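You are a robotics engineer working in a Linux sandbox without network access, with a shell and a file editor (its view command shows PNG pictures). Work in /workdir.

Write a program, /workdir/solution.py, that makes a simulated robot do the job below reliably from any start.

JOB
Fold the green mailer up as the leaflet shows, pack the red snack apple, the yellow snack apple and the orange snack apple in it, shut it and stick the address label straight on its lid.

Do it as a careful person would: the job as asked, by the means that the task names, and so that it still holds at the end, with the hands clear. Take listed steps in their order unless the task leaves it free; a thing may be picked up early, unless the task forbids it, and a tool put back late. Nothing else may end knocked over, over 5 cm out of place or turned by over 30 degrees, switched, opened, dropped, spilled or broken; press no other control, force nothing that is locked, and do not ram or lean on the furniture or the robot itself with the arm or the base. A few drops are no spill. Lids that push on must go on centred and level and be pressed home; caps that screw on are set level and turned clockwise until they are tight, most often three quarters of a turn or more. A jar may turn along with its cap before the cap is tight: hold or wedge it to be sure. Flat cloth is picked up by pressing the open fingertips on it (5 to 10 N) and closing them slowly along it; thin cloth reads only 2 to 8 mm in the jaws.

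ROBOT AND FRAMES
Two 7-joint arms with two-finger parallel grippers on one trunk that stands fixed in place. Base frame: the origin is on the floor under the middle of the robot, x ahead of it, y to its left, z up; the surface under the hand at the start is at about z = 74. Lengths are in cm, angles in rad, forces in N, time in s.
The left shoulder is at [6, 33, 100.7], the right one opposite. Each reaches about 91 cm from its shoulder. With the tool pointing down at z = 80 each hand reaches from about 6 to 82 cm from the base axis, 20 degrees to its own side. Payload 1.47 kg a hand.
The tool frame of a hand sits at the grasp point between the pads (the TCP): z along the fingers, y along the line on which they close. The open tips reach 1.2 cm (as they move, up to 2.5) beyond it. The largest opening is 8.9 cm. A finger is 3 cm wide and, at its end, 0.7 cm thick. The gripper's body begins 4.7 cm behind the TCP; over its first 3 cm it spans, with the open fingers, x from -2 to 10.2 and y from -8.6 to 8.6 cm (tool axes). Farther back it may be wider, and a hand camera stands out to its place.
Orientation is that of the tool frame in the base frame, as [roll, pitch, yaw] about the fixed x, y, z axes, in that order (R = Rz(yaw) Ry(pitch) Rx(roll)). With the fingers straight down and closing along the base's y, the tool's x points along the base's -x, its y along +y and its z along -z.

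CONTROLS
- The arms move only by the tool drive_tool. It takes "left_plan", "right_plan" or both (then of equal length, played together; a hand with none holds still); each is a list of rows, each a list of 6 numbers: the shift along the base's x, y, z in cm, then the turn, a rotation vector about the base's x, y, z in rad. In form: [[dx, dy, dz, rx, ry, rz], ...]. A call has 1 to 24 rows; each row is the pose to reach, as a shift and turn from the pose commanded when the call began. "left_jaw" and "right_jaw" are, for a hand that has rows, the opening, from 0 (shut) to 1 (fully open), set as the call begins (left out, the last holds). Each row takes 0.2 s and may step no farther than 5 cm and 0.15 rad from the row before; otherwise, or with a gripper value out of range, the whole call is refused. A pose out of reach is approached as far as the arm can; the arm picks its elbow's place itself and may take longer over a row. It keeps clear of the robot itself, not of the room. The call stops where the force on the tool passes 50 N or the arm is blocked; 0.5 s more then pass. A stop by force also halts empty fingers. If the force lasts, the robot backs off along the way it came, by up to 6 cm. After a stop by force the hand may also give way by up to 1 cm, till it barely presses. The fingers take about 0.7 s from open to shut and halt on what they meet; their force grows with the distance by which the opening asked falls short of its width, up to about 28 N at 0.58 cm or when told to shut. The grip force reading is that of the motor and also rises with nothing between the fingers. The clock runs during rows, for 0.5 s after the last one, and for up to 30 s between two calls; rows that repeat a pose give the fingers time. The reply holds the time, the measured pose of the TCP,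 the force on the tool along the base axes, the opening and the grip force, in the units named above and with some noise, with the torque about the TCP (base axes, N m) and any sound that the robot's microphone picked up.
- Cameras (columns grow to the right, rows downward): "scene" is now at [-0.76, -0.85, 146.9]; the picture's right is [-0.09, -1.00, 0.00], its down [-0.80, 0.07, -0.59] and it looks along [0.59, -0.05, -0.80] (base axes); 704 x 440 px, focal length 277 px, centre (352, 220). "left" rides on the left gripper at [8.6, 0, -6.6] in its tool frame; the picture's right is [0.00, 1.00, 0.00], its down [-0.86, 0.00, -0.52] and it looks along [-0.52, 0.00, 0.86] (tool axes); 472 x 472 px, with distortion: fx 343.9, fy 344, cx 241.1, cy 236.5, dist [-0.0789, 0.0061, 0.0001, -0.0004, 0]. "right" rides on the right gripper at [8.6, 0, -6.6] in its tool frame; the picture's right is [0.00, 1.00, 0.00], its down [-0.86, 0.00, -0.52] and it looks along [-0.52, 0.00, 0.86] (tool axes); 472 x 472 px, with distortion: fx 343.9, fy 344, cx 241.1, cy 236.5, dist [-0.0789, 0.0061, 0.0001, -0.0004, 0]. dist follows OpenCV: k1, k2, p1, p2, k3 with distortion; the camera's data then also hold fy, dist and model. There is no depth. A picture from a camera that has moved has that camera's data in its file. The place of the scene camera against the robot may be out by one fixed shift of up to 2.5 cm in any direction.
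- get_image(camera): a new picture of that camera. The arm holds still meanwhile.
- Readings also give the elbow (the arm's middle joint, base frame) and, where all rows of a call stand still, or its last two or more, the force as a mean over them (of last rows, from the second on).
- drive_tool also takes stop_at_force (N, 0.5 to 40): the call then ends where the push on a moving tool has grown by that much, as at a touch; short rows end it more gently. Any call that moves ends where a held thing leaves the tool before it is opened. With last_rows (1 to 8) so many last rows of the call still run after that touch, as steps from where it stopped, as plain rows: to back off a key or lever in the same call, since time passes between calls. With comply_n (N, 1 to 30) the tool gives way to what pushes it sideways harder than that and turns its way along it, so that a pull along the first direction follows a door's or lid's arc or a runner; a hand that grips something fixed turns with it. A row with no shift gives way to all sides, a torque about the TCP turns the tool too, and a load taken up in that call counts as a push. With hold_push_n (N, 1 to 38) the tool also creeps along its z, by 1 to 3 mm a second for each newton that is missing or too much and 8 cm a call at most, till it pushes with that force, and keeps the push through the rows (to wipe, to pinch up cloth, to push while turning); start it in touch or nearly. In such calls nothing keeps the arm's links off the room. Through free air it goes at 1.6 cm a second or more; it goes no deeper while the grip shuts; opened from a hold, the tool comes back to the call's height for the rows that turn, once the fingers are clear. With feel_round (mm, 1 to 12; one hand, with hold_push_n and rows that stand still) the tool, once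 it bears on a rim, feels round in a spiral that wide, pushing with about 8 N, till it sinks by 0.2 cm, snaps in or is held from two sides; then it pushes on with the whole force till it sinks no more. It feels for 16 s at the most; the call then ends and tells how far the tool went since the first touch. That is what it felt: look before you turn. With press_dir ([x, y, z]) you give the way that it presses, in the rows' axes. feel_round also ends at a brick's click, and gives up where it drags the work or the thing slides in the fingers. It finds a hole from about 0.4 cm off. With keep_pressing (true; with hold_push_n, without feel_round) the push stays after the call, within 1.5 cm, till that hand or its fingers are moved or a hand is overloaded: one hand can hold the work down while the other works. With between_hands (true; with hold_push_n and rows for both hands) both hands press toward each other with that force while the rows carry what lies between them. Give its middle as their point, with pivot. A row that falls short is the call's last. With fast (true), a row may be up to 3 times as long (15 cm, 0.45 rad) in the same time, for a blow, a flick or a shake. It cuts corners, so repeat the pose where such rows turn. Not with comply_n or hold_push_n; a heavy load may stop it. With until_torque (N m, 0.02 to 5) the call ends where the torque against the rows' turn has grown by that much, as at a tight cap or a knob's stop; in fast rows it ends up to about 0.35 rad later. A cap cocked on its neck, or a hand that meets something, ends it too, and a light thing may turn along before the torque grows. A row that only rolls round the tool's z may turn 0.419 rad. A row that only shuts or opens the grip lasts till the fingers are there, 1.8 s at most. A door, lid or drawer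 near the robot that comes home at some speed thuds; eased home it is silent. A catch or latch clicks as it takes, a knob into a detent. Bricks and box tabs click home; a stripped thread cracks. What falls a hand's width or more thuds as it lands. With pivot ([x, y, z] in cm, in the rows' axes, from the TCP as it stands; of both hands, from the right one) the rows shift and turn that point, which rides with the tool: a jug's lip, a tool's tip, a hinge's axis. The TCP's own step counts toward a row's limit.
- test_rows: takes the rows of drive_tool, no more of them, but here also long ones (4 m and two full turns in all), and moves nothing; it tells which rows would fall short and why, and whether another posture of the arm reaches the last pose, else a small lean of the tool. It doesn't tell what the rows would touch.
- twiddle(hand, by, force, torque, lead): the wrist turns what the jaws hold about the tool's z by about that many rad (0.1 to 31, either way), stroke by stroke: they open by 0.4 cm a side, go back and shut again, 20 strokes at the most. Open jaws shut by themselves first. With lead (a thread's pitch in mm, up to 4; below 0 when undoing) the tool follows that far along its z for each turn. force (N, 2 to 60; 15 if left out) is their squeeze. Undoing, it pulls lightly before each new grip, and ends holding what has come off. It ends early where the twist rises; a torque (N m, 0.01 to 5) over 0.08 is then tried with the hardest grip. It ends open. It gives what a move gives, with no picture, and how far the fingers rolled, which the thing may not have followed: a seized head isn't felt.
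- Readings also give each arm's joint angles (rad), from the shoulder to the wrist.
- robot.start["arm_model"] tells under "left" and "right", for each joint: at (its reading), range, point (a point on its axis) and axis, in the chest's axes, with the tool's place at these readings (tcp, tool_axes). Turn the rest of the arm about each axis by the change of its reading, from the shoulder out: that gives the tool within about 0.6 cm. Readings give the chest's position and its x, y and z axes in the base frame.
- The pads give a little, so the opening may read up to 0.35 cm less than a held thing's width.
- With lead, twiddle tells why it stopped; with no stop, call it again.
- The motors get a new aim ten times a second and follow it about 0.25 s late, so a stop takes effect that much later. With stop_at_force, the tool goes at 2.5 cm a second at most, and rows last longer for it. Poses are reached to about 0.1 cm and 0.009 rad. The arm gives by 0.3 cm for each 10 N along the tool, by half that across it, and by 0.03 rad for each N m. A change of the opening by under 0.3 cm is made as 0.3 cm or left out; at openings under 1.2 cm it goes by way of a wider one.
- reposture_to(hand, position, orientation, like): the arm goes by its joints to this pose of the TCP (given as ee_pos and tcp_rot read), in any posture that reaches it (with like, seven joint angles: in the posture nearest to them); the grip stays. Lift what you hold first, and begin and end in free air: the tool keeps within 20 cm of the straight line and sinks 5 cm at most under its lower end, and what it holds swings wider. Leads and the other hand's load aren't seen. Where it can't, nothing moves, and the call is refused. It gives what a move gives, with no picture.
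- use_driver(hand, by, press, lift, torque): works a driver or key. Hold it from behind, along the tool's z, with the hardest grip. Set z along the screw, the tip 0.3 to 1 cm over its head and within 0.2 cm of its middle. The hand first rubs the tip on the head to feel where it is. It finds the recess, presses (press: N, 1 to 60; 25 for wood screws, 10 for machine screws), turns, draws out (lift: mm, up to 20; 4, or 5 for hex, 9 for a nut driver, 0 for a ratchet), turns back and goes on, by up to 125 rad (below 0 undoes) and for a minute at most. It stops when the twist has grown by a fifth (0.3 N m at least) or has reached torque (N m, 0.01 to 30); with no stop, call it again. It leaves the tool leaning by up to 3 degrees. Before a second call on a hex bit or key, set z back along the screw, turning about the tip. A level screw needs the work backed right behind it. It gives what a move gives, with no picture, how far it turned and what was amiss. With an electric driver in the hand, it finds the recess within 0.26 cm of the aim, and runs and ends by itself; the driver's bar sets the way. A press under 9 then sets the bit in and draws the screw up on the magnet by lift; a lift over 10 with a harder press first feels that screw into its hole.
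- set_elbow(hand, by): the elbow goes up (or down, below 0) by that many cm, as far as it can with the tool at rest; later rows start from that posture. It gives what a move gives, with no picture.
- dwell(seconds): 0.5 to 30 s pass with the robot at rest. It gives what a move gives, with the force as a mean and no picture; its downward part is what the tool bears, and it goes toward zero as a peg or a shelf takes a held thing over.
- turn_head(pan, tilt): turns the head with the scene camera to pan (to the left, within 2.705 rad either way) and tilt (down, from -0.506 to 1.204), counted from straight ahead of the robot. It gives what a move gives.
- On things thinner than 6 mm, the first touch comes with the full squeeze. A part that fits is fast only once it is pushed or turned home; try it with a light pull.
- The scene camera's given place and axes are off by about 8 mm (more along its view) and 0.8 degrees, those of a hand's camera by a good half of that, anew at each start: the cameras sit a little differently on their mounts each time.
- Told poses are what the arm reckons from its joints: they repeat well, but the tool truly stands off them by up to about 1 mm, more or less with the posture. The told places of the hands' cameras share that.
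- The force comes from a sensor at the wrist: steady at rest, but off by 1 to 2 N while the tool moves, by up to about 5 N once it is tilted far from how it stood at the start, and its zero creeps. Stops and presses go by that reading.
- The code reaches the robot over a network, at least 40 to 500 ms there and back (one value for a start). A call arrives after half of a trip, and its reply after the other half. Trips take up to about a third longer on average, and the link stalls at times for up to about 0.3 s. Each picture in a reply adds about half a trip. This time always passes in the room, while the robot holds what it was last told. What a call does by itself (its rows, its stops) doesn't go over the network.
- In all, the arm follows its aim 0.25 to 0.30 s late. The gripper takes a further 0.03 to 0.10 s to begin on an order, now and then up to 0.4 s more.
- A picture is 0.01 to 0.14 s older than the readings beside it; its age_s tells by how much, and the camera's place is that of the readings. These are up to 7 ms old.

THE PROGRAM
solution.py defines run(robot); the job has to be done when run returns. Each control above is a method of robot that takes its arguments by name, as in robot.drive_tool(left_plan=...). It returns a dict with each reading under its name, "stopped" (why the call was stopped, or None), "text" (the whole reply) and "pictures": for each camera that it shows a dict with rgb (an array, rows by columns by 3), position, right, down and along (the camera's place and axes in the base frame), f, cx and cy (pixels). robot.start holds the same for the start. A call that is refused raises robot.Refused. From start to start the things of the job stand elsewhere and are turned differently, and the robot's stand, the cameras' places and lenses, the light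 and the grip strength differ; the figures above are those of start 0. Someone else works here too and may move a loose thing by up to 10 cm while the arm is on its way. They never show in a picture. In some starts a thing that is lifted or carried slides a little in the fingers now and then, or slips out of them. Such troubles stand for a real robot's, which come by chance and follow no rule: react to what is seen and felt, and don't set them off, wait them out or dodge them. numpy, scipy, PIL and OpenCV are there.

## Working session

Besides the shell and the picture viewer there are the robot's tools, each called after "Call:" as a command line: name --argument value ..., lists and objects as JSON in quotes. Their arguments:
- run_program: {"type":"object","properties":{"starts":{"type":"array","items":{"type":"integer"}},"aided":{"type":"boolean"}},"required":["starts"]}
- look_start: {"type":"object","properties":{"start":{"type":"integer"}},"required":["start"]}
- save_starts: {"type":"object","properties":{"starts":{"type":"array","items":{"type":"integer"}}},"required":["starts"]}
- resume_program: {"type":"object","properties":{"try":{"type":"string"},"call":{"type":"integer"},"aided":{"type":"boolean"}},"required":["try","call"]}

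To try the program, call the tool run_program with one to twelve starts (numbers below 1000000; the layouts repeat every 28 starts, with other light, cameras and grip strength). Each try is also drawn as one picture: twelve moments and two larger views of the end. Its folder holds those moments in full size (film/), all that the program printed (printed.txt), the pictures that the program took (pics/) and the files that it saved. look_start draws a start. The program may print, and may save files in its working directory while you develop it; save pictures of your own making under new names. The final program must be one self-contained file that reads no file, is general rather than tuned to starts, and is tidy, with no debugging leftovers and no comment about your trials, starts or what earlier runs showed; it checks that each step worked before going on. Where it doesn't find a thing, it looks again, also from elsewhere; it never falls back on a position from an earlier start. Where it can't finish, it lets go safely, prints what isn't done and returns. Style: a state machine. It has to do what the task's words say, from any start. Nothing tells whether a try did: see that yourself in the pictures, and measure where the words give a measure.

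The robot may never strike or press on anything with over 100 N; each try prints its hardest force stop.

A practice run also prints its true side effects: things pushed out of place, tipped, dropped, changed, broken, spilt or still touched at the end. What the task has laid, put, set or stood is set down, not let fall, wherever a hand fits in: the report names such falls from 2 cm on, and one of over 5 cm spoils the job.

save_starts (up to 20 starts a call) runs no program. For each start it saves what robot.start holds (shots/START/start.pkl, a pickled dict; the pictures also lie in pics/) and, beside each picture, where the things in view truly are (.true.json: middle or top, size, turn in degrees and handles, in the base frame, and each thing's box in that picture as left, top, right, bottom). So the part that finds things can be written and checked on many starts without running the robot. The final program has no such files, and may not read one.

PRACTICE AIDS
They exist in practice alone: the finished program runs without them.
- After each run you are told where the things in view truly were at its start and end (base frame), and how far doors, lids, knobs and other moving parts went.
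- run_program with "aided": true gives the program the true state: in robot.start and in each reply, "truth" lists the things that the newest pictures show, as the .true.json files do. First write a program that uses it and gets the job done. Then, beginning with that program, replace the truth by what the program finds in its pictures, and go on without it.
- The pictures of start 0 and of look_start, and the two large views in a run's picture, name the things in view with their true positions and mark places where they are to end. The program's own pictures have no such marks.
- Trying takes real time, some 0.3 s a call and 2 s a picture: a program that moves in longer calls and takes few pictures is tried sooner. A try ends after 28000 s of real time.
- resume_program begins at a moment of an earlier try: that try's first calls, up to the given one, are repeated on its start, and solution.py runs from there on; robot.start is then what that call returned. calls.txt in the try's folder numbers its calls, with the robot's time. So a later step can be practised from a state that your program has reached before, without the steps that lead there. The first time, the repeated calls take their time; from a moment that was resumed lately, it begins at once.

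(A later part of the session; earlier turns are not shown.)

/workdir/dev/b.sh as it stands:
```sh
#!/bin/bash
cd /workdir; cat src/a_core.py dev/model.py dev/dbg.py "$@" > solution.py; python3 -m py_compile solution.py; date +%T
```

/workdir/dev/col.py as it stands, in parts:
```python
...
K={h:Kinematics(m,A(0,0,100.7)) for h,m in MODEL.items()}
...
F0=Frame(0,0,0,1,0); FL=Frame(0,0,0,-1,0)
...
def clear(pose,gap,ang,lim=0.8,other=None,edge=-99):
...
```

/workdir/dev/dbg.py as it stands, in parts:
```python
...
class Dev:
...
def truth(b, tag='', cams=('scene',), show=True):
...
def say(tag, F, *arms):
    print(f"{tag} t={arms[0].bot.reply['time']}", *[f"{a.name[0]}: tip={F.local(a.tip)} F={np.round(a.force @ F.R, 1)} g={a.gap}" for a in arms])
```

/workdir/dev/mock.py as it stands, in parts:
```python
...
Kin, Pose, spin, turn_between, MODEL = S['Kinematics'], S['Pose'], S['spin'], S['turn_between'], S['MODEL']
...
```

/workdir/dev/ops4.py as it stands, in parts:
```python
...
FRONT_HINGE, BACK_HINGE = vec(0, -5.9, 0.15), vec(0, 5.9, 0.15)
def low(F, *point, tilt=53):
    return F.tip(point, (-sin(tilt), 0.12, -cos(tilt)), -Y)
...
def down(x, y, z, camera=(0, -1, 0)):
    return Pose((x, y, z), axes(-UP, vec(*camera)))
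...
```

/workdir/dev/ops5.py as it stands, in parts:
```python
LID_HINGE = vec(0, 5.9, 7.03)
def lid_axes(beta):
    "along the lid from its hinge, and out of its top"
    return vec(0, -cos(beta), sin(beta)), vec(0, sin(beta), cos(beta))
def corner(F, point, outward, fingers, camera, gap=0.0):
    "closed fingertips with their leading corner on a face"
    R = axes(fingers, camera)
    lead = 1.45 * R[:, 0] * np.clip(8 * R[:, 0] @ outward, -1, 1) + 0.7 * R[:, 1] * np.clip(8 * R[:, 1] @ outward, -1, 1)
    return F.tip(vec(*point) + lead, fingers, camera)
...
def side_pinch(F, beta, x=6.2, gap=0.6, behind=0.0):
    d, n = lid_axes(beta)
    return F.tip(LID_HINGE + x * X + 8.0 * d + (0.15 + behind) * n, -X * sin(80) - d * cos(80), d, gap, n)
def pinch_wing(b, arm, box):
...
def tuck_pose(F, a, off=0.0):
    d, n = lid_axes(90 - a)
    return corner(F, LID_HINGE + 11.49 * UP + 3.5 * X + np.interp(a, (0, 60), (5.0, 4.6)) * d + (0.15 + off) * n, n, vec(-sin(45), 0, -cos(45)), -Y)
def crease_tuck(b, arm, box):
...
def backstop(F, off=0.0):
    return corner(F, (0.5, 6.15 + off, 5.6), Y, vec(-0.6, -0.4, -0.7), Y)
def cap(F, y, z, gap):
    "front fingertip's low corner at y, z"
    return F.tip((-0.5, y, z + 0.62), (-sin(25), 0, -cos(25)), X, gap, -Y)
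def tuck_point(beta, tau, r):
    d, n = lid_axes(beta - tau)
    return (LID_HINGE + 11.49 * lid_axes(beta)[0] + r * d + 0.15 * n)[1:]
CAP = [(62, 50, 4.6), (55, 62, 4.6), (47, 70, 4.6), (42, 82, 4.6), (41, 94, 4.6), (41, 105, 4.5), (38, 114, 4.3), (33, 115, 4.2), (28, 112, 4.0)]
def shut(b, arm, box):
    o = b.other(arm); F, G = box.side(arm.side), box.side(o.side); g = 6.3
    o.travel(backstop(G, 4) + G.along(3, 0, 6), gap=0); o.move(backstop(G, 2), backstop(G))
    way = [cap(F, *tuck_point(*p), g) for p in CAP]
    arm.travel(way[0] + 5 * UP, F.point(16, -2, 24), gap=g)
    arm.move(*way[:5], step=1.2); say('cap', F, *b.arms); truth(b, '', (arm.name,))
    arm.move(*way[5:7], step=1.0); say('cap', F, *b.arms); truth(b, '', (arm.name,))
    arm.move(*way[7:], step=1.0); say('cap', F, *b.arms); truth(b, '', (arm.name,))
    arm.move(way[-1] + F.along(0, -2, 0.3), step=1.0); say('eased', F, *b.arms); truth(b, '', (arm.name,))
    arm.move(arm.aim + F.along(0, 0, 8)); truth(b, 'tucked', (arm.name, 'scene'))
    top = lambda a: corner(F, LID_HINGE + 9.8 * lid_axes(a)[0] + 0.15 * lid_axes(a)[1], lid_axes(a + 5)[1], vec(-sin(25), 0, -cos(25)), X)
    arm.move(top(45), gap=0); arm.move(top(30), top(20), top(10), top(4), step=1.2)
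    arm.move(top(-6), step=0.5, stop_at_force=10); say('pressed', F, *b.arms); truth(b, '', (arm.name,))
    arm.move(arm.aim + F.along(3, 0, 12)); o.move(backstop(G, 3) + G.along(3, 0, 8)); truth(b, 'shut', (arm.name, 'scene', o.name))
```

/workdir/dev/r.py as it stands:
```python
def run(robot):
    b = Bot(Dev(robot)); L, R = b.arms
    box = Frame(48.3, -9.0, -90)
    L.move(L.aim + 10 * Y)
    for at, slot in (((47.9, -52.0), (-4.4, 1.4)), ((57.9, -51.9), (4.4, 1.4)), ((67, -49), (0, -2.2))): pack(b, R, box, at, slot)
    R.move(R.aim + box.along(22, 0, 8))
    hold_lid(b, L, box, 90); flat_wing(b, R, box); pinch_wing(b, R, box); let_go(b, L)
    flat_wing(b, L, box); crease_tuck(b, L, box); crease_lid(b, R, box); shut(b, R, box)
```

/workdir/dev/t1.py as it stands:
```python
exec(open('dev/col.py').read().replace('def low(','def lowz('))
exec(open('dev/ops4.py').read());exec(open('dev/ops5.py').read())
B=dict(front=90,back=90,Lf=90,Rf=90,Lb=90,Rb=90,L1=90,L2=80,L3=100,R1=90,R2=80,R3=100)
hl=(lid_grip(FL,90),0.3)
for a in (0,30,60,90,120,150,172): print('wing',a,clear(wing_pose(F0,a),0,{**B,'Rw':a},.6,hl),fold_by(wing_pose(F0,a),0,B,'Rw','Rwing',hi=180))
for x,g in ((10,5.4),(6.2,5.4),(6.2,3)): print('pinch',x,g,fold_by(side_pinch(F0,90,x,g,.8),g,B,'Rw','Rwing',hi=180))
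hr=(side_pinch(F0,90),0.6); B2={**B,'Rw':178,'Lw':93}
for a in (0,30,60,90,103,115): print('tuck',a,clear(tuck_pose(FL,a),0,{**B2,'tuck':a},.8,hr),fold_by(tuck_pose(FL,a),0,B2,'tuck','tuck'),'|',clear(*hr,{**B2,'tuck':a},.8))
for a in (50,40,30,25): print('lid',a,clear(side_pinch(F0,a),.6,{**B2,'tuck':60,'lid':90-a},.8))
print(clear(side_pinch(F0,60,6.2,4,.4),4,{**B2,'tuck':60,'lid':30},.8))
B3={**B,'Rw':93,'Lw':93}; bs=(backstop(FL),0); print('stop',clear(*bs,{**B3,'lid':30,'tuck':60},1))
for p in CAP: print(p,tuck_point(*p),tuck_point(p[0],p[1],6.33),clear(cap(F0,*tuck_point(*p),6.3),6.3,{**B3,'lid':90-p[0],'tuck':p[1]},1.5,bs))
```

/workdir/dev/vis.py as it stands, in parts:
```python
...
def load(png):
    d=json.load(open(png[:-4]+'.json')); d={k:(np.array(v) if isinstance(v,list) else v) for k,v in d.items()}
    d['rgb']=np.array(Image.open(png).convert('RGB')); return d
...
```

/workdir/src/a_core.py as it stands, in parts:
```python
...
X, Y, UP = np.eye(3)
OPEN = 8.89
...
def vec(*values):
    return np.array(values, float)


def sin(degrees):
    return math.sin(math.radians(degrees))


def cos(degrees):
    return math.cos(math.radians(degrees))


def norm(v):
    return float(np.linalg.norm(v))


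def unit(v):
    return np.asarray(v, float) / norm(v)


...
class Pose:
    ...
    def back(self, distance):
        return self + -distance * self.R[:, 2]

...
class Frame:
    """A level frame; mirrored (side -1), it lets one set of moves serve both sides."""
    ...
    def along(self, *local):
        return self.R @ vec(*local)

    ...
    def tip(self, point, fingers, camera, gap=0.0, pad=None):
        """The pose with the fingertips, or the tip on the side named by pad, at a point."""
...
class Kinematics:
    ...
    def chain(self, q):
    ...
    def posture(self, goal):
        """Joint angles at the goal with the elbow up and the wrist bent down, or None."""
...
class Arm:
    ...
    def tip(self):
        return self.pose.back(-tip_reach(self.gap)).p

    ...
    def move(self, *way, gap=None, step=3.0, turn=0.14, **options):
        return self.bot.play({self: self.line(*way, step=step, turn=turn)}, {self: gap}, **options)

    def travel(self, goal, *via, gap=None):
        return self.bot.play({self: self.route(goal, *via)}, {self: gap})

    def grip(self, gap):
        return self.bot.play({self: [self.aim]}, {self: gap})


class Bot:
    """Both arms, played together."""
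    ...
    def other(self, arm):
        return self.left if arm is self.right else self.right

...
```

```bash
cd /workdir && python3 - <<'E'
s=open('dev/ops5.py').read()
s=s.replace("-X * sin(80) - d * cos(80), d, gap, n)","-X * sin(80) - d * cos(80), -d, gap, n)")
s=s.replace("n, vec(-sin(45), 0, -cos(45)), -Y)","n, vec(-sin(45), -0.1, -cos(45)), Y)")
s=s.replace("vec(-0.6, -0.4, -0.7), Y)","vec(-0.55, -0.55, -0.62), vec(0, 1, 0))")
i=s.index('def cap(');j=s.index('def shut(')
s=s[:i]+'''def tuck_point(beta, tau, r):
    d, n = lid_axes(beta - tau)
    return LID_HINGE + 11.49 * lid_axes(beta)[0] + r * d + 0.15 * n
def cap(F, beta, tau, gap):
    n = lid_axes(beta)[1]
    over = [(tuck_point(beta, tau, r) + gap * Y - LID_HINGE) @ n - 0.15 for r in (5.6, 4.6)]
    r = min(4.6, 5.6 + over[0] / (over[1] - over[0])) if tau > 80 else 4.6
    return F.tip(tuck_point(beta, tau, r) + 1.0 * X, -UP, X, gap, -Y)
CAP = [(62, 50), (55, 62), (47, 70), (42, 82), (41, 94), (41, 105), (38, 114), (33, 115), (27, 111)]
'''+s[j:]
s=s.replace("g = 6.3","g = 7.0").replace("cap(F, *tuck_point(*p), g)","cap(F, *p, g)").replace("vec(-sin(25), 0, -cos(25)), X)","vec(-sin(25), 0, -cos(25)), Y)")
s=s.replace("arm.move(top(45), gap=0)","arm.travel(top(45), gap=0)")
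open('dev/ops5.py','w').write(s)
s=open('dev/r.py').read().replace("R.move(R.aim + box.along(22, 0, 8))","R.travel(low(box, 24, 0, 15))");open('dev/r.py','w').write(s)
s=open('dev/t1.py').read().replace("clear(cap(F0,*tuck_point(*p),6.3),6.3","cap(F0,*p,7).p,clear(cap(F0,*p,7),7").replace("tuck_point(*p),tuck","tuck");open('dev/t1.py','w').write(s)
E
dev/b.sh dev/ops4.py dev/ops5.py dev/r.py; python3 dev/mock.py | grep '#'; python3 dev/t1.py | tail -24
```

```text
11:36:48
pinch 10 5.4 (np.float64(85.0), np.float64(5.0), np.float64(9.1))
pinch 6.2 5.4 (np.float64(127.0), np.float64(5.4), np.float64(8.7))
pinch 6.2 3 (np.float64(150.0), np.float64(3.8), np.float64(9.5))
tuck 0 tip+/tuck:-0.0 hands:11.6 (np.float64(1.0), np.float64(-4.0), np.float64(4.5)) | fin-/lid:-0.0 fin-/Rwing:0.0
tuck 30 tip-/tuck:-0.0 hands:10.8 (np.float64(30.0), np.float64(-3.5), np.float64(4.8)) | fin-/lid:-0.0 fin-/Rwing:0.0
tuck 60 tip-/tuck:-0.0 hands:9.8 (np.float64(60.0), np.float64(-3.5), np.float64(4.6)) | fin-/lid:-0.0 fin-/Rwing:0.0
tuck 90 tip-/tuck:-0.0 hands:9.4 (np.float64(91.0), np.float64(-3.5), np.float64(3.9)) | fin-/lid:-0.0 fin-/Rwing:0.0
tuck 103 tip-/tuck:-0.0 hands:9.3 (np.float64(103.0), np.float64(-3.5), np.float64(4.6)) | fin-/lid:-0.0 fin-/Rwing:0.0
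tuck 115 tip-/tuck:-0.0 hands:9.1 (np.float64(115.0), np.float64(-3.5), np.float64(4.6)) | fin-/lid:-0.0 fin-/Rwing:0.0 fin+/tuck:0.4
lid 50 tip-/lid:-0.0 fin-/Rwing:0.0
lid 40 fin-/lid:-0.0 fin-/Rwing:0.0
lid 30 tip-/lid:-0.0 fin-/Rwing:0.0
lid 25 tip-/lid:-0.0 fin-/Rwing:0.0 fin+/R1:0.6 fin+/R2:0.6
fin-/lid:0.4 fin-/Rwing:0.4
stop tip+/back:0.1 tip+/lid:0.6
(62, 50) [ 0.   -5.65 18.64] [ 1.   -0.46 20.13] tip+/tuck:-0.1 hands:7.8
(55, 62) [ 0.   -6.99 15.82] [ 1.   -1.77 17.89] tip+/tuck:-0.0 hands:7.8
(47, 70) [ 0.   -7.82 13.1 ] [ 1.   -2.73 15.63] tip-/lid:0.7 tip+/tuck:-0.0 hands:7.8
(42, 82) [ 0.   -7.58 10.76] [ 1.   -2.76 13.73] tip-/lid:-0.0 tip+/tuck:0.0 hands:6.8
(41, 94) [ 0.  -6.7  9.6] [ 1.   -2.07 12.97] tip-/lid:-0.0 tip+/tuck:0.0 hands:5.9
(41, 105) [ 0.   -5.68  8.94] [ 1.   -1.4  12.39] tip-/lid:0.0 tip+/tuck:-0.0 hands:5.0
(38, 114) [ 0.   -4.83  8.  ] [ 1.   -0.89 11.64] tip-/lid:-0.0 tip+/tuck:-0.0 hands:4.2
(33, 115) [ 0.   -4.77  7.04] [ 1.   -0.94 11.23] tip-/lid:-0.0 tip+/tuck:0.0 hands:4.0
(27, 111) [ 0.   -5.15  5.97] [ 1.   -1.32 10.95] tip-/lid:-0.0 tip+/tuck:0.0 hands:4.2Traceback (most recent call last):
  File "/workdir/dev/mock.py", line 47, in <module>
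    S['run'](m); print('time', m.t, 'calls', m.n)
    ~~~~~~~~^^^
  File "solution.py", line 466, in run
    flat_wing(b, L, box); crease_tuck(b, L, box); crease_lid(b, R, box); shut(b, R, box)
                                                                         ~~~~^^^^^^^^^^^
  File "solution.py", line 447, in shut
    o.travel(backstop(G, 4) + G.along(3, 0, 6), gap=0); o.move(backstop(G, 2), backstop(G))
    ~~~~~~~~^^^^^^^^^^^^^^^^^^^^^^^^^^^^^^^^^^^^^^^^^^
  File "solution.py", line 226, in travel
    return self.bot.play({self: self.route(goal, *via)}, {self: gap})
                                ~~~~~~~~~~^^^^^^^^^^^^
  File "solution.py", line 204, in route
    raise Trouble(f'the {self.name} arm cannot reach {goal.p.round()}')
<run_path>.Trouble: the left arm cannot reach [61. -5. 87.]
```

```bash
cd /workdir && cat > dev/t2.py <<'E'
exec(open('dev/col.py').read().replace('def low(','def lowz('))
exec(open('dev/ops4.py').read());exec(open('dev/ops5.py').read())
B3=dict(front=90,back=90,Lf=90,Rf=90,Lb=90,Rb=90,L1=90,L2=80,L3=100,R1=90,R2=80,R3=100,Rw=93,Lw=93)
for f in ((-.55,-.55,-.62),(-.75,-.35,-.55),(-.85,-.3,-.45),(-.9,-.2,-.4),(-.8,-.5,-.35)):
  for x in (0.5,2):
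    bs=lambda F:corner(F,(x,6.15,5.6),Y,vec(*f),Y)
    q=[K['left'].posture(bs(Frame(48,y,-90,-1))) for y in (0,-9)]
    print(f,x,[None if a is None else a[3:].round(1) for a in q],clear(bs(FL),0,{**B3,'lid':30,'tuck':60},1,(cap(F0,33,115,7),7)))
E
python3 dev/t2.py
```

```text
(-0.55, -0.55, -0.62) 0.5 [array([ 1.2,  0.7,  1.5, -0.2]), array([ 0.9,  0.8,  1.6, -0. ])] tip+/back:0.1 tip+/lid:0.6 hands:4.0
(-0.55, -0.55, -0.62) 2 [array([ 1.2,  0.7,  1.6, -0.2]), array([ 0.9,  0.8,  1.5, -0.1])] tip+/back:0.1 tip+/lid:0.6 hands:4.4
(-0.75, -0.35, -0.55) 0.5 [array([ 1.6,  1. ,  1.3, -0.5]), array([ 1.4,  1.1,  1.2, -0.4])] tip+/back:0.1 tip+/lid:0.4 hands:3.8
(-0.75, -0.35, -0.55) 2 [array([ 1.6,  1. ,  1.3, -0.5]), array([ 1.4,  1.1,  1.2, -0.4])] tip+/back:0.1 tip+/lid:0.4 hands:4.4
(-0.85, -0.3, -0.45) 0.5 [array([ 1.6,  1.2,  1.3, -0.7]), array([ 1.5,  1.2,  1.2, -0.6])] tip+/back:0.1 tip+/lid:0.4 hands:4.1
(-0.85, -0.3, -0.45) 2 [array([ 1.6,  1.1,  1.3, -0.7]), array([ 1.5,  1.2,  1.2, -0.6])] tip+/back:0.1 tip+/lid:0.4 hands:4.4
(-0.9, -0.2, -0.4) 0.5 [array([ 1.7,  1.3,  1.3, -0.8]), array([ 1.6,  1.4,  1.2, -0.7])] tip+/back:0.1 tip+/lid:0.3 hands:4.0
(-0.9, -0.2, -0.4) 2 [array([ 1.8,  1.3,  1.3, -0.8]), array([ 1.7,  1.4,  1.2, -0.7])] tip+/back:0.1 tip+/lid:0.3 hands:4.4
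(-0.8, -0.5, -0.35) 0.5 [array([ 1.3,  1.1,  1.6, -0.6]), array([ 1.1,  1.1,  1.5, -0.5])] tip+/back:0.1 tip+/lid:0.6 hands:4.2
(-0.8, -0.5, -0.35) 2 [array([ 1.3,  1. ,  1.6, -0.6]), array([ 1.2,  1.1,  1.5, -0.5])] tip+/back:0.1 tip+/lid:0.6 hands:4.4
```

```bash
cd /workdir && sed -i 's/vec(-0.55, -0.55, -0.62), vec(0, 1, 0))/vec(-0.8, -0.35, -0.5), Y)/; s/(0.5, 6.15 + off, 5.6)/(1.0, 6.15 + off, 5.4)/' dev/ops5.py && dev/b.sh dev/ops4.py dev/ops5.py dev/r.py; python3 dev/mock.py | grep -E '#|time'
```

```text
11:37:13
time 144.1999999999999 calls 77
```

Call:
resume_program --try "runs/036_start7" --call 209 --aided true

```text
start 7: the program crashed; ended at 564 s after 90 calls; force stops 0; side effects: apple mailer flap is still touched; picture: runs/037_start7/film.png
truly, at the start (base frame, cm): green mailer middle [48.4, 3.6, 74.1], turned -105.0 degrees; snack apple middle [48.2, -34.5, 76.5], turned -3.0 degrees; green mailer inside top [48.8, 3.5, 74.3], turned -105.0 degrees; snack apple middle [62.7, -37.9, 76.6], turned -105.0 degrees; snack apple middle [61.9, -20.2, 76.6], turned -143.0 degrees; address label middle [60.8, 35.2, 81.5], turned -94.0 degrees; green mailer front wall middle [39.4, 6.0, 74.1], turned to 0.0 degrees (shut 90.0, open 0.0); green mailer left front ear middle [42.8, 18.2, 74.1], turned to -0.0 degrees (shut 90.0, open 0.0); green mailer left outer wall middle [52.0, 16.9, 74.1], turned to -0.0 degrees (shut 90.0, open 0.0); green mailer back wall middle [57.4, 1.1, 74.1], turned to -0.0 degrees (shut 90.0, open 0.0); green mailer left wall top middle [53.0, 20.5, 74.1], turned to 0.0 degrees (shut 90.0, open 0.0); green mailer left back ear middle [60.6, 13.3, 74.1], turned to 0.0 degrees (shut 90.0,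 open 0.0); green mailer right inner wall middle [42.8, -17.0, 74.1], turned to 0.0 degrees (shut 90.0, open 0.0); green mailer right front ear middle [36.2, -6.2, 74.1], turned to -0.0 degrees (shut 90.0, open 0.0); green mailer left inner wall middle [54.0, 24.1, 74.1], turned to 0.0 degrees (shut 90.0, open 0.0); green mailer right outer wall middle [44.8, -9.7, 74.1], turned to -0.0 degrees (shut 90.0, open 0.0)
truly, at the end (base frame, cm): green mailer middle [46.9, -9.0, 74.1], turned -91.0 degrees; snack apple middle [49.9, -4.7, 76.8], turned 91.0 degrees; snack apple middle [47.2, -15.2, 76.8], turned 59.0 degrees; snack apple middle [45.3, -7.3, 76.8], turned -94.0 degrees; green mailer tuck flap middle [43.2, -8.9, 89.7], turned to 70.9 degrees (shut 90.0, open 0.0); green mailer back wall middle [52.7, -9.0, 77.6], turned to 91.1 degrees (shut 90.0, open 0.0); green mailer lid middle [49.4, -9.0, 85.8], turned to 33.1 degrees (shut 90.0, open 0.0); green mailer right lid wing middle [47.2, -17.6, 84.4], turned to 103.2 degrees (shut 90.0, open 0.0); green mailer left back ear middle [50.2, 1.0, 77.4], turned to 89.5 degrees (shut 90.0, open 0.0); green mailer left lid wing middle [47.4, 0.0, 84.4], turned to 94.1 degrees (shut 90.0, open 0.0); green mailer left wall top middle [47.0, 1.0, 81.1], turned to 81.2 degrees (shut 90.0, open 0.0); green mailer left inner wall middle [47.0, 0.7, 77.8], turned to 98.1 degrees (shut 90.0, open 0.0); green mailer left outer wall middle [47.0, 1.4, 77.6], turned to 89.7 degrees (shut 90.0, open 0.0); green mailer right wall top middle [46.8, -19.0, 81.1], turned to 81.6 degrees (shut 90.0, open 0.0); green mailer front wall middle [40.9, -8.9, 77.6], turned to 89.5 degrees (shut 90.0, open 0.0); green mailer right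 inner wall middle [46.8, -18.6, 77.8], turned to 97.7 degrees (shut 90.0, open 0.0)
truly, parts that move: green mailer front wall turns from 90 (shut) to 0 (open) degrees: 0 at the start, 0 to 93.2 on the way, 89.5 at the end; green mailer left front ear turns from 90 (shut) to 0 (open) degrees: -0 at the start, -40.9 to 172 on the way, 89.5 at the end; green mailer left outer wall turns from 90 (shut) to 0 (open) degrees: -0 at the start, -0 to 90.4 on the way, 89.7 at the end; green mailer back wall turns from 90 (shut) to 0 (open) degrees: -0 at the start, -0 to 91.1 on the way, 91.1 at the end; green mailer left wall top turns from 90 (shut) to 0 (open) degrees: 0 at the start, -0.2 to 99.4 on the way, 81.2 at the end; green mailer left back ear turns from 90 (shut) to 0 (open) degrees: 0 at the start, 0 to 172 on the way, 89.5 at the end; green mailer right inner wall turns from 90 (shut) to 0 (open) degrees: 0 at the start, 0 to 108.5 on the way, 97.7 at the end; green mailer right front ear turns from 90 (shut) to 0 (open) degrees: -0 at the start, -40.9 to 172 on the way, 89.5 at the end
90 Linner=98 Louter=90 Ltop=81 Lwing=94 RfrontE=90 Rinner=98 Router=90 Rtop=82 Rwing=172 back=91 front=90 lid=58 tuck flap=57
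ANG lid rest (48.5, -9.0, 74.1, -91.0, 0) LbackE=90 Linner=98 Louter=90 Ltop=81 Lwing=94 Rinner=98 Router=90 Rtop=82 Rwing=104 back=91 front=90 lid=27 tuck flap=57
cap t=556.9 l: tip=[-0.5   7.5   5.18] F=[ 0.7  0.2 -0.6] g=0.0 r: tip=[ 1.02 -2.12 11.12] F=[ 0.2 -2.   1.5] g=7.08
ANG  (48.3, -9.0, 74.1, -91.0, 0) LbackE=90 Linner=98 Louter=90 Ltop=81 Lwing=94 Rtop=82 Rwing=103 back=91 front=90 lid=48 tuck flap=93
cap t=558.4 l: tip=[-0.5   7.51  5.19] F=[ 0.6  1.1 -0.1] g=0.0 r: tip=[ 1.05 -0.89  9.84] F=[-0.7 -3.   2.7] g=7.11
ANG  (48.3, -9.0, 74.1, -91.0, 0) LbackE=90 Linner=98 Ltop=81 Lwing=94 Rinner=98 Rtop=82 Rwing=103 back=91 front=90 lid=51 tuck flap=113
cap t=560.6 l: tip=[-0.47  7.45  5.17] F=[ 0.8 -0.1 -0.5] g=0.0 r: tip=[ 1.01 -1.    9.45] F=[-0.5  2.3  3.4] g=7.2
ANG  (48.3, -8.9, 74.1, -91.0, 0) LbackE=90 Linner=98 Ltop=81 Lwing=94 Rinner=98 Rtop=82 Rwing=103 back=91 front=90 lid=53 tuck flap=115
eased t=562.3 l: tip=[-0.48  7.48  5.16] F=[ 1.  -0.2 -0.7] g=0.0 r: tip=[ 1.02 -3.19  9.56] F=[-0.1  2.2  2.4] g=7.11
ANG  (46.1, -9.0, 74.1, -91.0, 0) LbackE=90 Lwing=94 Rinner=98 Router=90 Rtop=82 Rwing=103 back=91 front=90 lid=52 tuck flap=114
  STOP stopped in row 3 (right hand): the held thing left the tool; the commanded pose is now the measured one
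Traceback (most recent call last):
  File "solution.py", line 466, in run
    flat_wing(b, L, box); crease_tuck(b, L, box); crease_lid(b, R, box); shut(b, R, box)
                                                                         ~~~~^^^^^^^^^^^
  File "solution.py", line 454, in shut
    arm.move(arm.aim + F.along(0, 0, 8)); truth(b, 'tucked', (arm.name, 'scene'))
    ~~~~~~~~^^^^^^^^^^^^^^^^^^^^^^^^^^^^
  File "solution.py", line 223, in move
    return self.bot.play({self: self.line(*way, step=step, turn=turn)}, {self: gap}, **options)
           ~~~~~~~~~~~~~^^^^^^^^^^^^^^^^^^^^^^^^^^^^^^^^^^^^^^^^^^^^^^^^^^^^^^^^^^^^^^^^^^^^^^^
  File "solution.py", line 264, in play
    raise Trouble(stopped or f'the {short[0]} arm fell short')
<run_path>.Trouble: stopped in row 3 (right hand): the held thing left the tool; the commanded pose is now the measured one
```

```bash
cd /workdir && sed 's/\(L\|R\)\(backE\|frontE\|inner\|outer\|top\)=[0-9]* \?//g' runs/037_start7/printed.txt | cut -c1-190 | head -42; grep -n "" runs/037_start7/calls.txt | tail -22 | cut -d: -f2 | tr '\n' ';'
```

```text
put t=416.2 r: tip=[-4.55  1.46  2.1 ] F=[ 0.1 -0.3  1.5] g=5.25
ANG packed (48.8, -9.0, 74.1, -90.0, 0) back=90 front=89 lid=-2
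5.25 [[49.8, -5.0, 76.8], [57.9, -51.9, 76.6]]
put t=434.6 r: tip=[4.6  1.49 2.09] F=[-0.5  0.4 -0.7] g=5.19
ANG packed (49.4, -9.3, 74.1, -86.0, 0) Rwing=-1 back=90 front=89 lid=-2
5.19 [[50.2, -5.3, 76.8], [49.6, -13.4, 76.9]]
put t=455.7 r: tip=[ 0.05 -2.86  2.06] F=[-0.1  0.1 -0.6] g=5.25
ANG packed (49.1, -10.4, 74.1, -74.0, 0) front=89
5.28 [[50.0, -5.8, 76.8], [53.5, -15.7, 76.8], [45.6, -9.0, 77.1]]
lid t=475.9 l: tip=[ 7.    5.88 16.85] F=[ 0.2 -1.   0. ] g=0.33
wing flat t=484.2 l: tip=[-7.15  6.15 16.86] F=[-0.8  3.1 -0.9] g=0.33 r: tip=[ 4.46  4.41 12.79] F=[ 1.6 -4.   0.4] g=0.0
ANG  (48.9, -9.2, 74.2, -88.0, 0) Lwing=-1 Rwing=172 back=90
ANG rest (48.4, -9.1, 74.2, -90.0, 0) Rwing=95
pinch t=497.4 l: tip=[-6.96  5.9  16.83] F=[ 1.7 -0.  -1.1] g=0.33 r: tip=[ 6.25  5.71 15.03] F=[ 0.2 -0.7  0. ] g=0.72
ANG  (48.3, -9.2, 74.1, -90.0, 0) Rwing=172 back=90
wing flat t=515.9 l: tip=[ 4.43  4.54 12.73] F=[ 0.2 -2.1 -1.5] g=0.0 r: tip=[-6.32  5.85 15.03] F=[-1.6  1.6  0.2] g=0.72
ANG  (48.9, -8.8, 74.2, -94.0, 0) Lwing=172 Rwing=172 back=90
ANG rest (48.8, -8.7, 74.1, -94.0, 0) Lwing=94 Rwing=172
tuck 60 t=527.6 l: tip=[ 3.    3.57 21.55] F=[-0.   1.9  3.2] g=0.0 r: tip=[-6.23  5.69 15.01] F=[-0.7 -3.   0. ] g=0.72
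ANG  (48.1, -9.2, 74.1, -88.0, 0) Lwing=94 Rwing=172 back=90 front=90 tuck flap=53
tuck t=529.8 l: tip=[ 3.13  0.24 17.49] F=[-0.5  0.4  3.7] g=0.0 r: tip=[-6.23  5.74 15.01] F=[-0.2 -1.7  0.3] g=0.72
ANG  (48.1, -9.2, 74.1, -89.0, 0) Lwing=94 Rwing=172 back=90 tuck flap=112
ANG rest (48.3, -9.1, 74.1, -90.0, 0) Lwing=94 Rwing=172 back=90 front=90 tuck flap=57
lid down t=536.3 r: tip=[ 6.23 -1.04 10.97] F=[0.1 0.6 3.8] g=0.72
ANG  (48.5, -9.1, 74.1, -91.0, 0) Lwing=94 Rwing=172 back=91 front=90 lid=58 tuck flap=57
ANG lid rest (48.5, -9.0, 74.1, -91.0, 0) Lwing=94 Rwing=104 back=91 front=90 lid=27 tuck flap=57
cap t=556.9 l: tip=[-0.5   7.5   5.18] F=[ 0.7  0.2 -0.6] g=0.0 r: tip=[ 1.02 -2.12 11.12] F=[ 0.2 -2.   1.5] g=7.08
ANG  (48.3, -9.0, 74.1, -91.0, 0) Lwing=94 Rwing=103 back=91 front=90 lid=48 tuck flap=93
cap t=558.4 l: tip=[-0.5   7.51  5.19] F=[ 0.6  1.1 -0.1] g=0.0 r: tip=[ 1.05 -0.89  9.84] F=[-0.7 -3.   2.7] g=7.11
ANG  (48.3, -9.0, 74.1, -91.0, 0) Lwing=94 Rwing=103 back=91 front=90 lid=51 tuck flap=113
cap t=560.6 l: tip=[-0.47  7.45  5.17] F=[ 0.8 -0.1 -0.5] g=0.0 r: tip=[ 1.01 -1.    9.45] F=[-0.5  2.3  3.4] g=7.2
ANG  (48.3, -8.9, 74.1, -91.0, 0) Lwing=94 Rwing=103 back=91 front=90 lid=53 tuck flap=115
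eased t=562.3 l: tip=[-0.48  7.48  5.16] F=[ 1.  -0.2 -0.7] g=0.0 r: tip=[ 1.02 -3.19  9.56] F=[-0.1  2.2  2.4] g=7.11
ANG  (46.1, -9.0, 74.1, -91.0, 0) Lwing=94 Rwing=103 back=91 front=90 lid=52 tuck flap=114
  STOP stopped in row 3 (right hand): the held thing left the tool; the commanded pose is now the measured one
Traceback (most recent call last):
  File "solution.py", line 466, in run
    flat_wing(b, L, box); crease_tuck(b, L, box); crease_lid(b, R, box); shut(b, R, box)
278 536.3 s drive_tool;279 536.5 s get_image;280 536.8 s get_image;281 538.9 s drive_tool;282 539.9 s drive_tool;283 541.5 s drive_tool;284 542.5 s drive_tool;285 544.6 s drive_tool;286 544.8 s get_image;287 545.2 s get_image;288 547.9 s drive_tool;289 549.5 s drive_tool;290 553.3 s drive_tool;291 556.9 s drive_tool;292 557.1 s get_image;293 558.4 s drive_tool;294 558.7 s get_image;295 560.6 s drive_tool;296 560.8 s get_image;297 562.3 s drive_tool;298 562.6 s get_image;299 563.8 s drive_tool;
```

View /workdir/runs/037_start7/film.png

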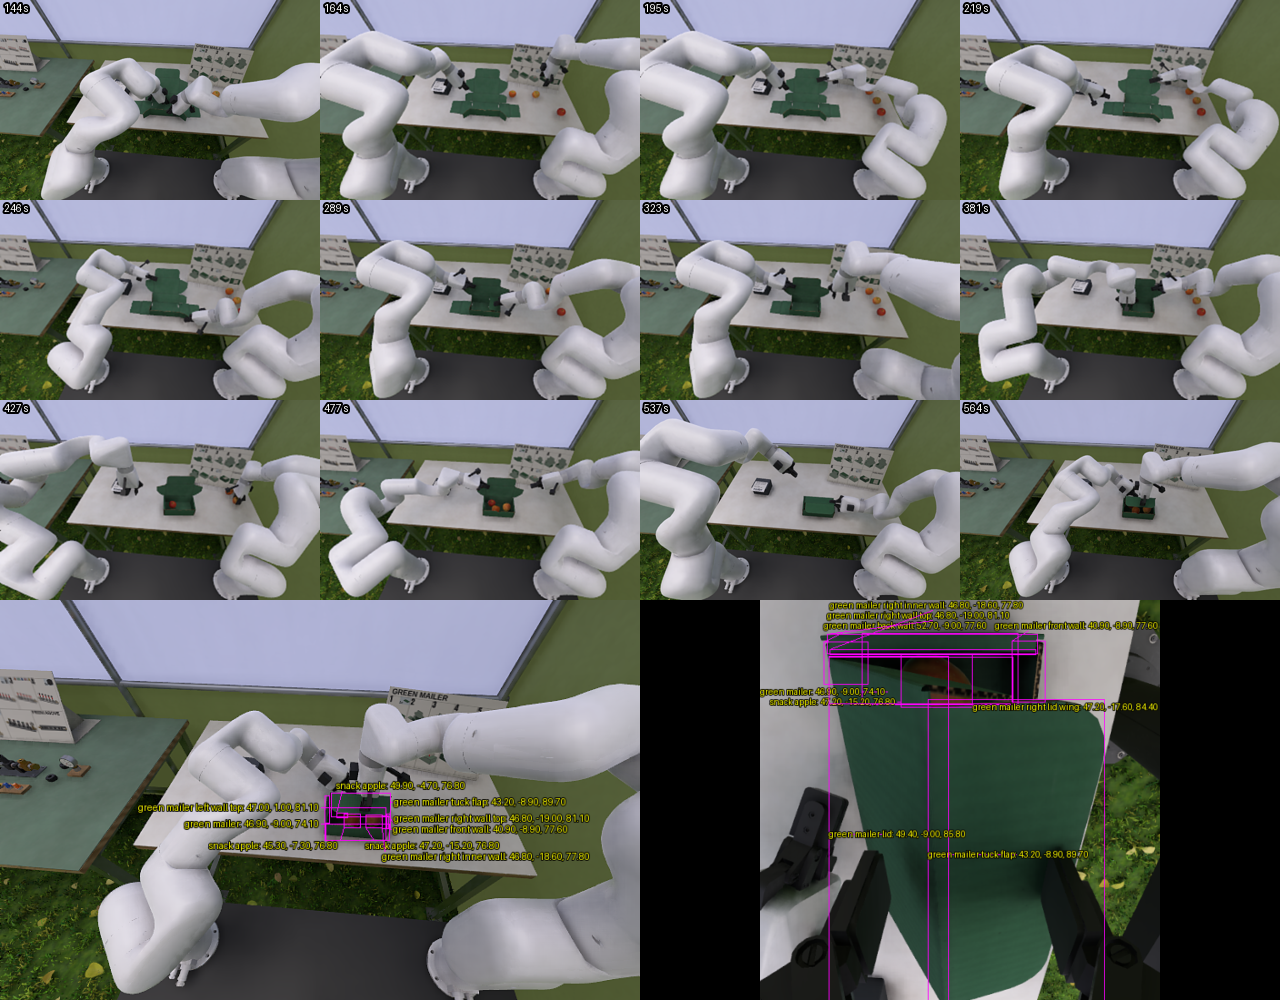

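```bash
cd /workdir
python3 -c "
import json
d=json.load(open('shots/7/pics/000_scene.true.json'))
print(type(d), d.keys() if isinstance(d,dict) else '')
for t in d['things'] if 'things' in d else d[list(d)[0]]:
    if 'label' in t['name'] or 'inside' in t['name'] or 'apple' in t['name'] or t['name']=='green mailer': print(t)
"; ls shots/7/pics; python3 - <<'E'
from PIL import Image
a=Image.open('/workdir/runs/036_start7/pics/254_right.png').crop((230,40,340,130)).resize((770,630),Image.LANCZOS)
b=Image.open('/workdir/runs/036_start7/pics/252_scene.png').crop((220,160,310,234)).resize((770,630),Image.LANCZOS)
m=Image.new('RGB',(1540,630)); m.paste(a,(0,0)); m.paste(b,(770,0)); m.save('/workdir/dev/m.png')
E
```

```text
<class 'dict'> dict_keys(['time_s', 'things'])
{'name': 'green mailer', 'centre': [48.4, 3.6, 74.1], 'size': [20.6, 11.8, 0.3], 'yaw': -105.0, 'tilt': 0, 'foot_top_z': [74.0, 74.3], 'box': [316, 217, 387, 263]}
{'name': 'snack apple', 'centre': [48.2, -34.5, 76.5], 'size': [5.2, 5.2, 5.0], 'yaw': -3.0, 'tilt': 0, 'foot_top_z': [74.0, 79.0], 'box': [464, 233, 482, 251]}
{'name': 'green mailer inside', 'top': [48.8, 3.5, 74.3], 'size': [16.2, 9.1], 'yaw': -105.0}
{'name': 'snack apple', 'centre': [62.7, -37.9, 76.6], 'size': [5.3, 5.5, 5.2], 'yaw': -105.0, 'tilt': 0, 'foot_top_z': [74.0, 79.2], 'box': [467, 200, 484, 216]}
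{'name': 'snack apple', 'centre': [61.9, -20.2, 76.6], 'size': [5.3, 5.6, 5.3], 'yaw': -143.0, 'tilt': 0, 'foot_top_z': [74.0, 79.3], 'box': [415, 199, 432, 215]}
{'name': 'address label', 'centre': [60.8, 35.2, 81.5], 'size': [10.0, 10.0, 0.0], 'yaw': -94.0, 'tilt': 0, 'foot_top_z': [81.4, 81.6], 'box': [244, 179, 282, 203]}
000_left.json
000_left.png
000_left.true.json
000_right.json
000_right.png
000_right.true.json
000_scene.json
000_scene.png
000_scene.true.json
```

View /workdir/dev/m.png

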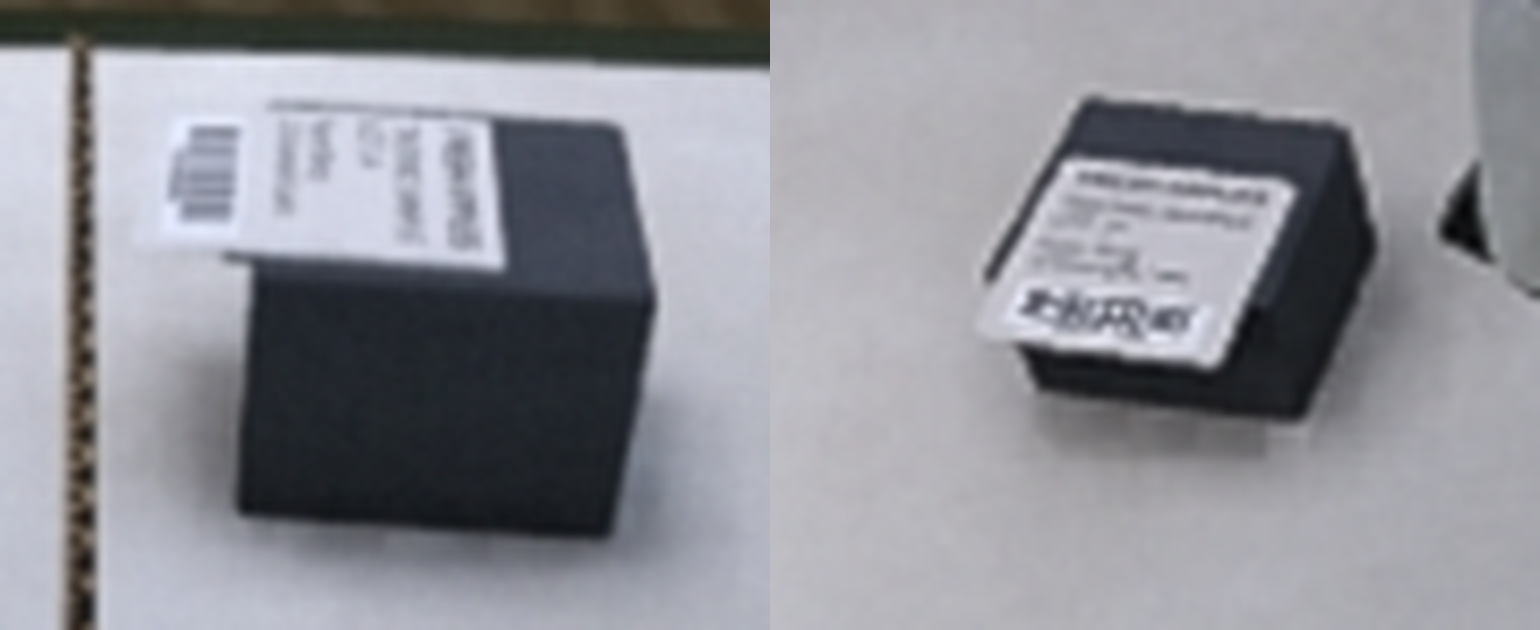

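```bash
cd /workdir && python3 - <<'E'
s=open('dev/ops5.py').read()
s=s.replace("(33, 115), (27, 111)]","(32, 113), (25, 109), (17, 104)]")
s=s.replace("arm.move(way[-1] + F.along(0, -2, 0.3), step=1.0);","arm.move(way[-1] + F.along(0, -0.3, 0.3), gap=8.5);")
s+='''
def label_grip(F, tilt, depth=1.7):
    return F.tip((0, -5 + depth, 7.5), (0, cos(tilt), -sin(tilt)), X)
def take_label(b, arm, label, tilt=25):
    g = label_grip(label, tilt)
    arm.travel(g.back(6) + 3 * UP, gap=2.5); arm.move(g.back(4)); truth(b, 'at', (arm.name,)); arm.move(g, step=1); arm.grip(0); say('label', label, arm); truth(b, 'grip', (arm.name, b.other(arm).name))
    for y, z in ((0.1, 1), (0.3, 2), (0.8, 3.5), (1.5, 5), (2.5, 7), (3, 9), (3, 13)):
        arm.move(g + label.along(0, y, z), step=0.6); say('peel', label, arm); print(truth(b, '', (b.other(arm).name,), False).get('L'))
'''
open('dev/ops5.py','w').write(s)
E
cat > dev/r.py <<'E'
def look(p, at, up=UP):
    a = unit(vec(*at) - vec(*p)); r = unit(np.cross(a, up)); d = np.cross(a, r)
    R = np.column_stack([r, d, a]) @ np.array([[0, 1, 0], [-0.856, 0, -0.517], [-0.517, 0, 0.856]])
    return Pose(vec(*p) - R @ vec(8.6, 0, -6.6), R)
def run(robot):
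    b = Bot(Dev(robot)); L, R = b.arms
    box = Frame(48.3, -9.0, -90); label = Frame(60.8, 35.2, -94)
    shut(b, R, box)
    L.travel(down(40, 28, 100, (1, 0, 0)))
    R.travel(look((56, 5, 97), (59, 35, 86), UP), gap=OPEN)
    take_label(b, L, label); truth(b, 'end', ('scene', 'left'))
E
dev/b.sh dev/ops4.py dev/ops5.py dev/r.py; python3 dev/mock.py | grep -E '#|time'
```

```text
12:00:49
   #17 take_label:464 n=7 near=29 !l J3 0.0 J4 2.8 J5[2.1,2.8] J6[0.60,0.9] J7[1.4,1.8] e=0.000
   #18 take_label:464 n=2 near=28 !l J3 0.0 J4 2.7 J5[2.9,2.9] J6[0.67,0.7] J7[1.7,1.7] e=0.000
   #19 take_label:464 n=4 near=26 !l J3 0.0 J4 2.7 J5[2.9,2.9] J6[0.74,0.8] J7[1.7,1.7] e=0.000
   #20 take_label:464 n=1 near=26 !l J3 0.0 J4 2.6 J5[2.9,2.9] J6[0.76,0.8] J7[1.7,1.7] e=0.000
   #21 take_label:466 n=2 near=26 !l J3 0.0 J4 2.6 J5[2.9,2.9] J6[0.72,0.7] J7[1.7,1.7] e=0.000
   #22 take_label:466 n=2 near=26 !l J3 0.0 J4 2.6 J5[2.9,2.9] J6[0.69,0.7] J7[1.7,1.7] e=0.000
   #23 take_label:466 n=3 near=26 !l J3 0.0 J4 2.6 J5[2.9,2.9] J6[0.64,0.7] J7[1.7,1.7] e=0.000
   #24 take_label:466 n=3 near=26 !l J3 0.0 J4 2.5 J5[2.9,2.9] J6[0.58,0.6] J7[1.7,1.7] e=0.000
   #25 take_label:466 n=4 near=26 !l J3 0.0 J4 2.5 J5[2.9,2.9] J6[0.51,0.6] J7[1.7,1.7] e=0.000
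   #26 take_label:466 n=4 near=26 !l J3 0.0 J4 2.5 J5[2.9,2.9] J6[0.45,0.5] J7[1.8,1.8] e=0.000
   #27 take_label:466 n=7 near=26 !l J3 0.0 J4 2.4 J5[2.8,2.8] J6[0.33,0.4] J7[1.8,1.8] e=0.000
time 50.8 calls 27
```

```bash
cd /workdir && cat > dev/t3.py <<'E'
exec(open('dev/col.py').read().replace('def low(','def lowz('))
import json
labs=[]
for i in range(28):
    for t in json.load(open(f'shots/{i}/pics/000_scene.true.json'))['things']:
        if t['name']=='address label': labs.append((i,*t['centre'][:2],t['yaw']))
print(labs); print(K['left'].limits)
def grip(F,tilt,az,cam):
    f=vec(-sin(az)*cos(tilt),cos(az)*cos(tilt),-sin(tilt)); return F.tip((0,-3.5,7.5),f,cam*vec(cos(az),sin(az),0))
def ok(h,p):
    q=K[h].posture(p)
    if q is None: return 'u'
    c=K[h].chain(q)[1][5]
    if min(norm(c[:2]-(6,33)),norm(c[:2]-(6,-33)))<17: return 'b'
    if q[5]<0.35: return 's'
    if abs(q[6])>2.85: return '7'
    if abs(q[4])>2.7: return '5'
    return '.'
for h in ('left','right'):
  for tilt in (30,45):
    for az in (-60,-30,0,30,60):
      for cam in (1,-1):
        print(h[0],tilt,f'{az:4d} {cam:2d}',''.join(ok(h,grip(Frame(*l[1:]),tilt,az,cam)) for l in labs),' '.join(ok(h,grip(Frame(x,y,-90),tilt,az,cam)) for x in (48,56) for y in (-9,5)))
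E
python3 dev/t3.py
```

```text
[(0, 57.5, 27.6, -112.0), (1, 62.0, 31.3, -116.0), (2, 55.3, 37.2, -70.0), (3, 47.7, 31.8, -108.0), (4, 54.7, 29.1, -95.0), (5, 64.3, 38.0, -124.0), (6, 59.4, 23.1, -61.0), (7, 60.8, 35.2, -94.0), (8, 67.6, 39.3, -124.0), (9, 60.2, 43.2, -122.0), (10, 48.1, 32.6, -81.0), (11, 57.2, 27.8, -81.0), (12, 65.0, 24.4, -65.0), (13, 56.7, 40.0, -63.0), (14, 48.4, 23.8, -77.0), (15, 59.8, 41.7, -102.0), (16, 45.8, 29.1, -68.0), (17, 50.2, 28.4, -124.0), (18, 41.8, 11.5, -102.0), (19, 56.0, 33.3, -73.0), (20, 37.2, 41.2, -70.0), (21, 47.7, 37.4, -111.0), (22, 39.4, 36.9, -106.0), (23, 61.7, 35.0, -88.0), (24, 44.1, 30.5, -75.0), (25, 47.9, 37.5, -107.0), (26, 66.7, 29.9, -107.0), (27, 61.0, 36.3, -95.0)]
[[-3.05  3.05]
 [-2.02  2.06]
 [-3.05  3.05]
 [-0.05  3.16]
 [-3.05  3.05]
 [-1.66  3.11]
 [-3.05  3.05]]
l 30  -60  1 ............................ . . . .
l 30  -60 -1 ............................ . . . .
l 30  -30  1 ......5.....55u.u.5.u...b... . 5 . u
l 30  -30 -1 ......5.....55u.u.5.u...b... . 5 . u
l 30    0  1 ....u..5..5.........u.uub..5 . . . .
l 30    0 -1 ....u..5..5.........u.uub..5 . . . .
l 30   30  1 .5...5.........5.u..uuu..5.. . . . .
l 30   30 -1 .5...5.........5.u..uuu..5.. . . . .
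l 30   60  1 ......................b..... . . . .
l 30   60 -1 ......................b..... . . . .
l 45  -60  1 ......s.....s............... s . s .
l 45  -60 -1 ......s.....s............... s . s .
l 45  -30  1 ..s...s...sssss.u.ssu...s... s s s s
l 45  -30 -1 ..s...s...sssss.u.ssu...s... s s s s
l 45    0  1 s.ssu..s..ss.s.s..ssb.uus.ss . . . .
l 45    0 -1 s.ssu..s..ss.s.s..ssb.uus.ss . . . .
l 45   30  1 ss.s.s.sss.....s.u..uub..sss . . . .
l 45   30 -1 ss.s.s.sss.....s.u..uub..sss . . . .
l 45   60  1 .....s..ss............b..... . . . .
l 45   60 -1 .....s..ss............b..... . . . .
r 30  -60  1 uuuuuuuuuuuuuuuuuuuuuuuuuuuu . . . .
r 30  -60 -1 uuuuuuuuuuuuuuuuuuuuuuuuuuuu . . . .
r 30  -30  1 uuuuuu.uuuuu.u.ubu.uuuuubuuu . . . .
r 30  -30 -1 uuuuuu.uuuuu.u.ubu.uuuuubuuu . . . .
r 30    0  1 uu.u.u.uuu...7.u.u..buuu.uuu . . . .
r 30    0 -1 uu.u.u.uuu.....u.u..buuu.uuu . . . .
r 30   30  1 .7s..us7uu.ssu.us..ss7bs..77 u . u 5
r 30   30 -1 ..s..us.uu.ssu.us..ss.bs.... u . u 5
r 30   60  1 sss.su.uuuss...s..5.s..s.ssu . . . .
r 30   60 -1 sss.su.uuuss.7.s..5.s..s.ssu . . . .
r 45  -60  1 uuuuuuuuuuuuuuuuuu.uuuuuuuuu . . . .
r 45  -60 -1 uuuuuuuuuuuuuuuuuu.uuuuuuuuu . . . .
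r 45  -30  1 uuuuuu7uuuuu7u.u.u.uuuuu.uuu . . . .
r 45  -30 -1 uuuuuu.uuuuu.u.u.u.uuuuu.uuu . . . .
r 45    0  1 uu7u7usuuu77s..u7u.7buuu7uuu . . . .
r 45    0 -1 uu.u.usuuu..s..u.u..buuu.uuu . . . .
r 45   30  1 7us77us.uusssssus7.ss7b.s7.. u s s s
r 45   30 -1 .us..us.uusssssus..ss.b.s... u s s s
r 45   60  1 ss.suu.suuss..sus7ssssssssss . s . s
r 45   60 -1 ss.suu7suuss7.sus.ssssssssss . s . s
```

```bash
cd /workdir && python3 - <<'E'
s=open('dev/ops5.py').read()
s=s.replace('''def label_grip(F, tilt, depth=1.7):
    return F.tip((0, -5 + depth, 7.5), (0, cos(tilt), -sin(tilt)), X)''','''def label_grip(F, bend, az=55):
    d = vec(0, cos(bend), -sin(bend)); f, c = X * sin(az) + d * cos(az), X * cos(az) - d * sin(az)
    return F.tip(vec(0, -2.9, 7.5) + 1.5 * c, f, c)''').replace("tilt=25","tilt=30").replace("g.back(6) + 3 * UP, gap=2.5); arm.move(g.back(4))","g + label.along(-2, -6, 5), gap=2.8); arm.move(g + label.along(0, -3, 1.2))")
open('dev/ops5.py','w').write(s)
E
dev/b.sh dev/ops4.py dev/ops5.py dev/r.py; python3 dev/mock.py | grep -E '#|time'
```

```text
12:01:43
time 50.199999999999996 calls 27
```

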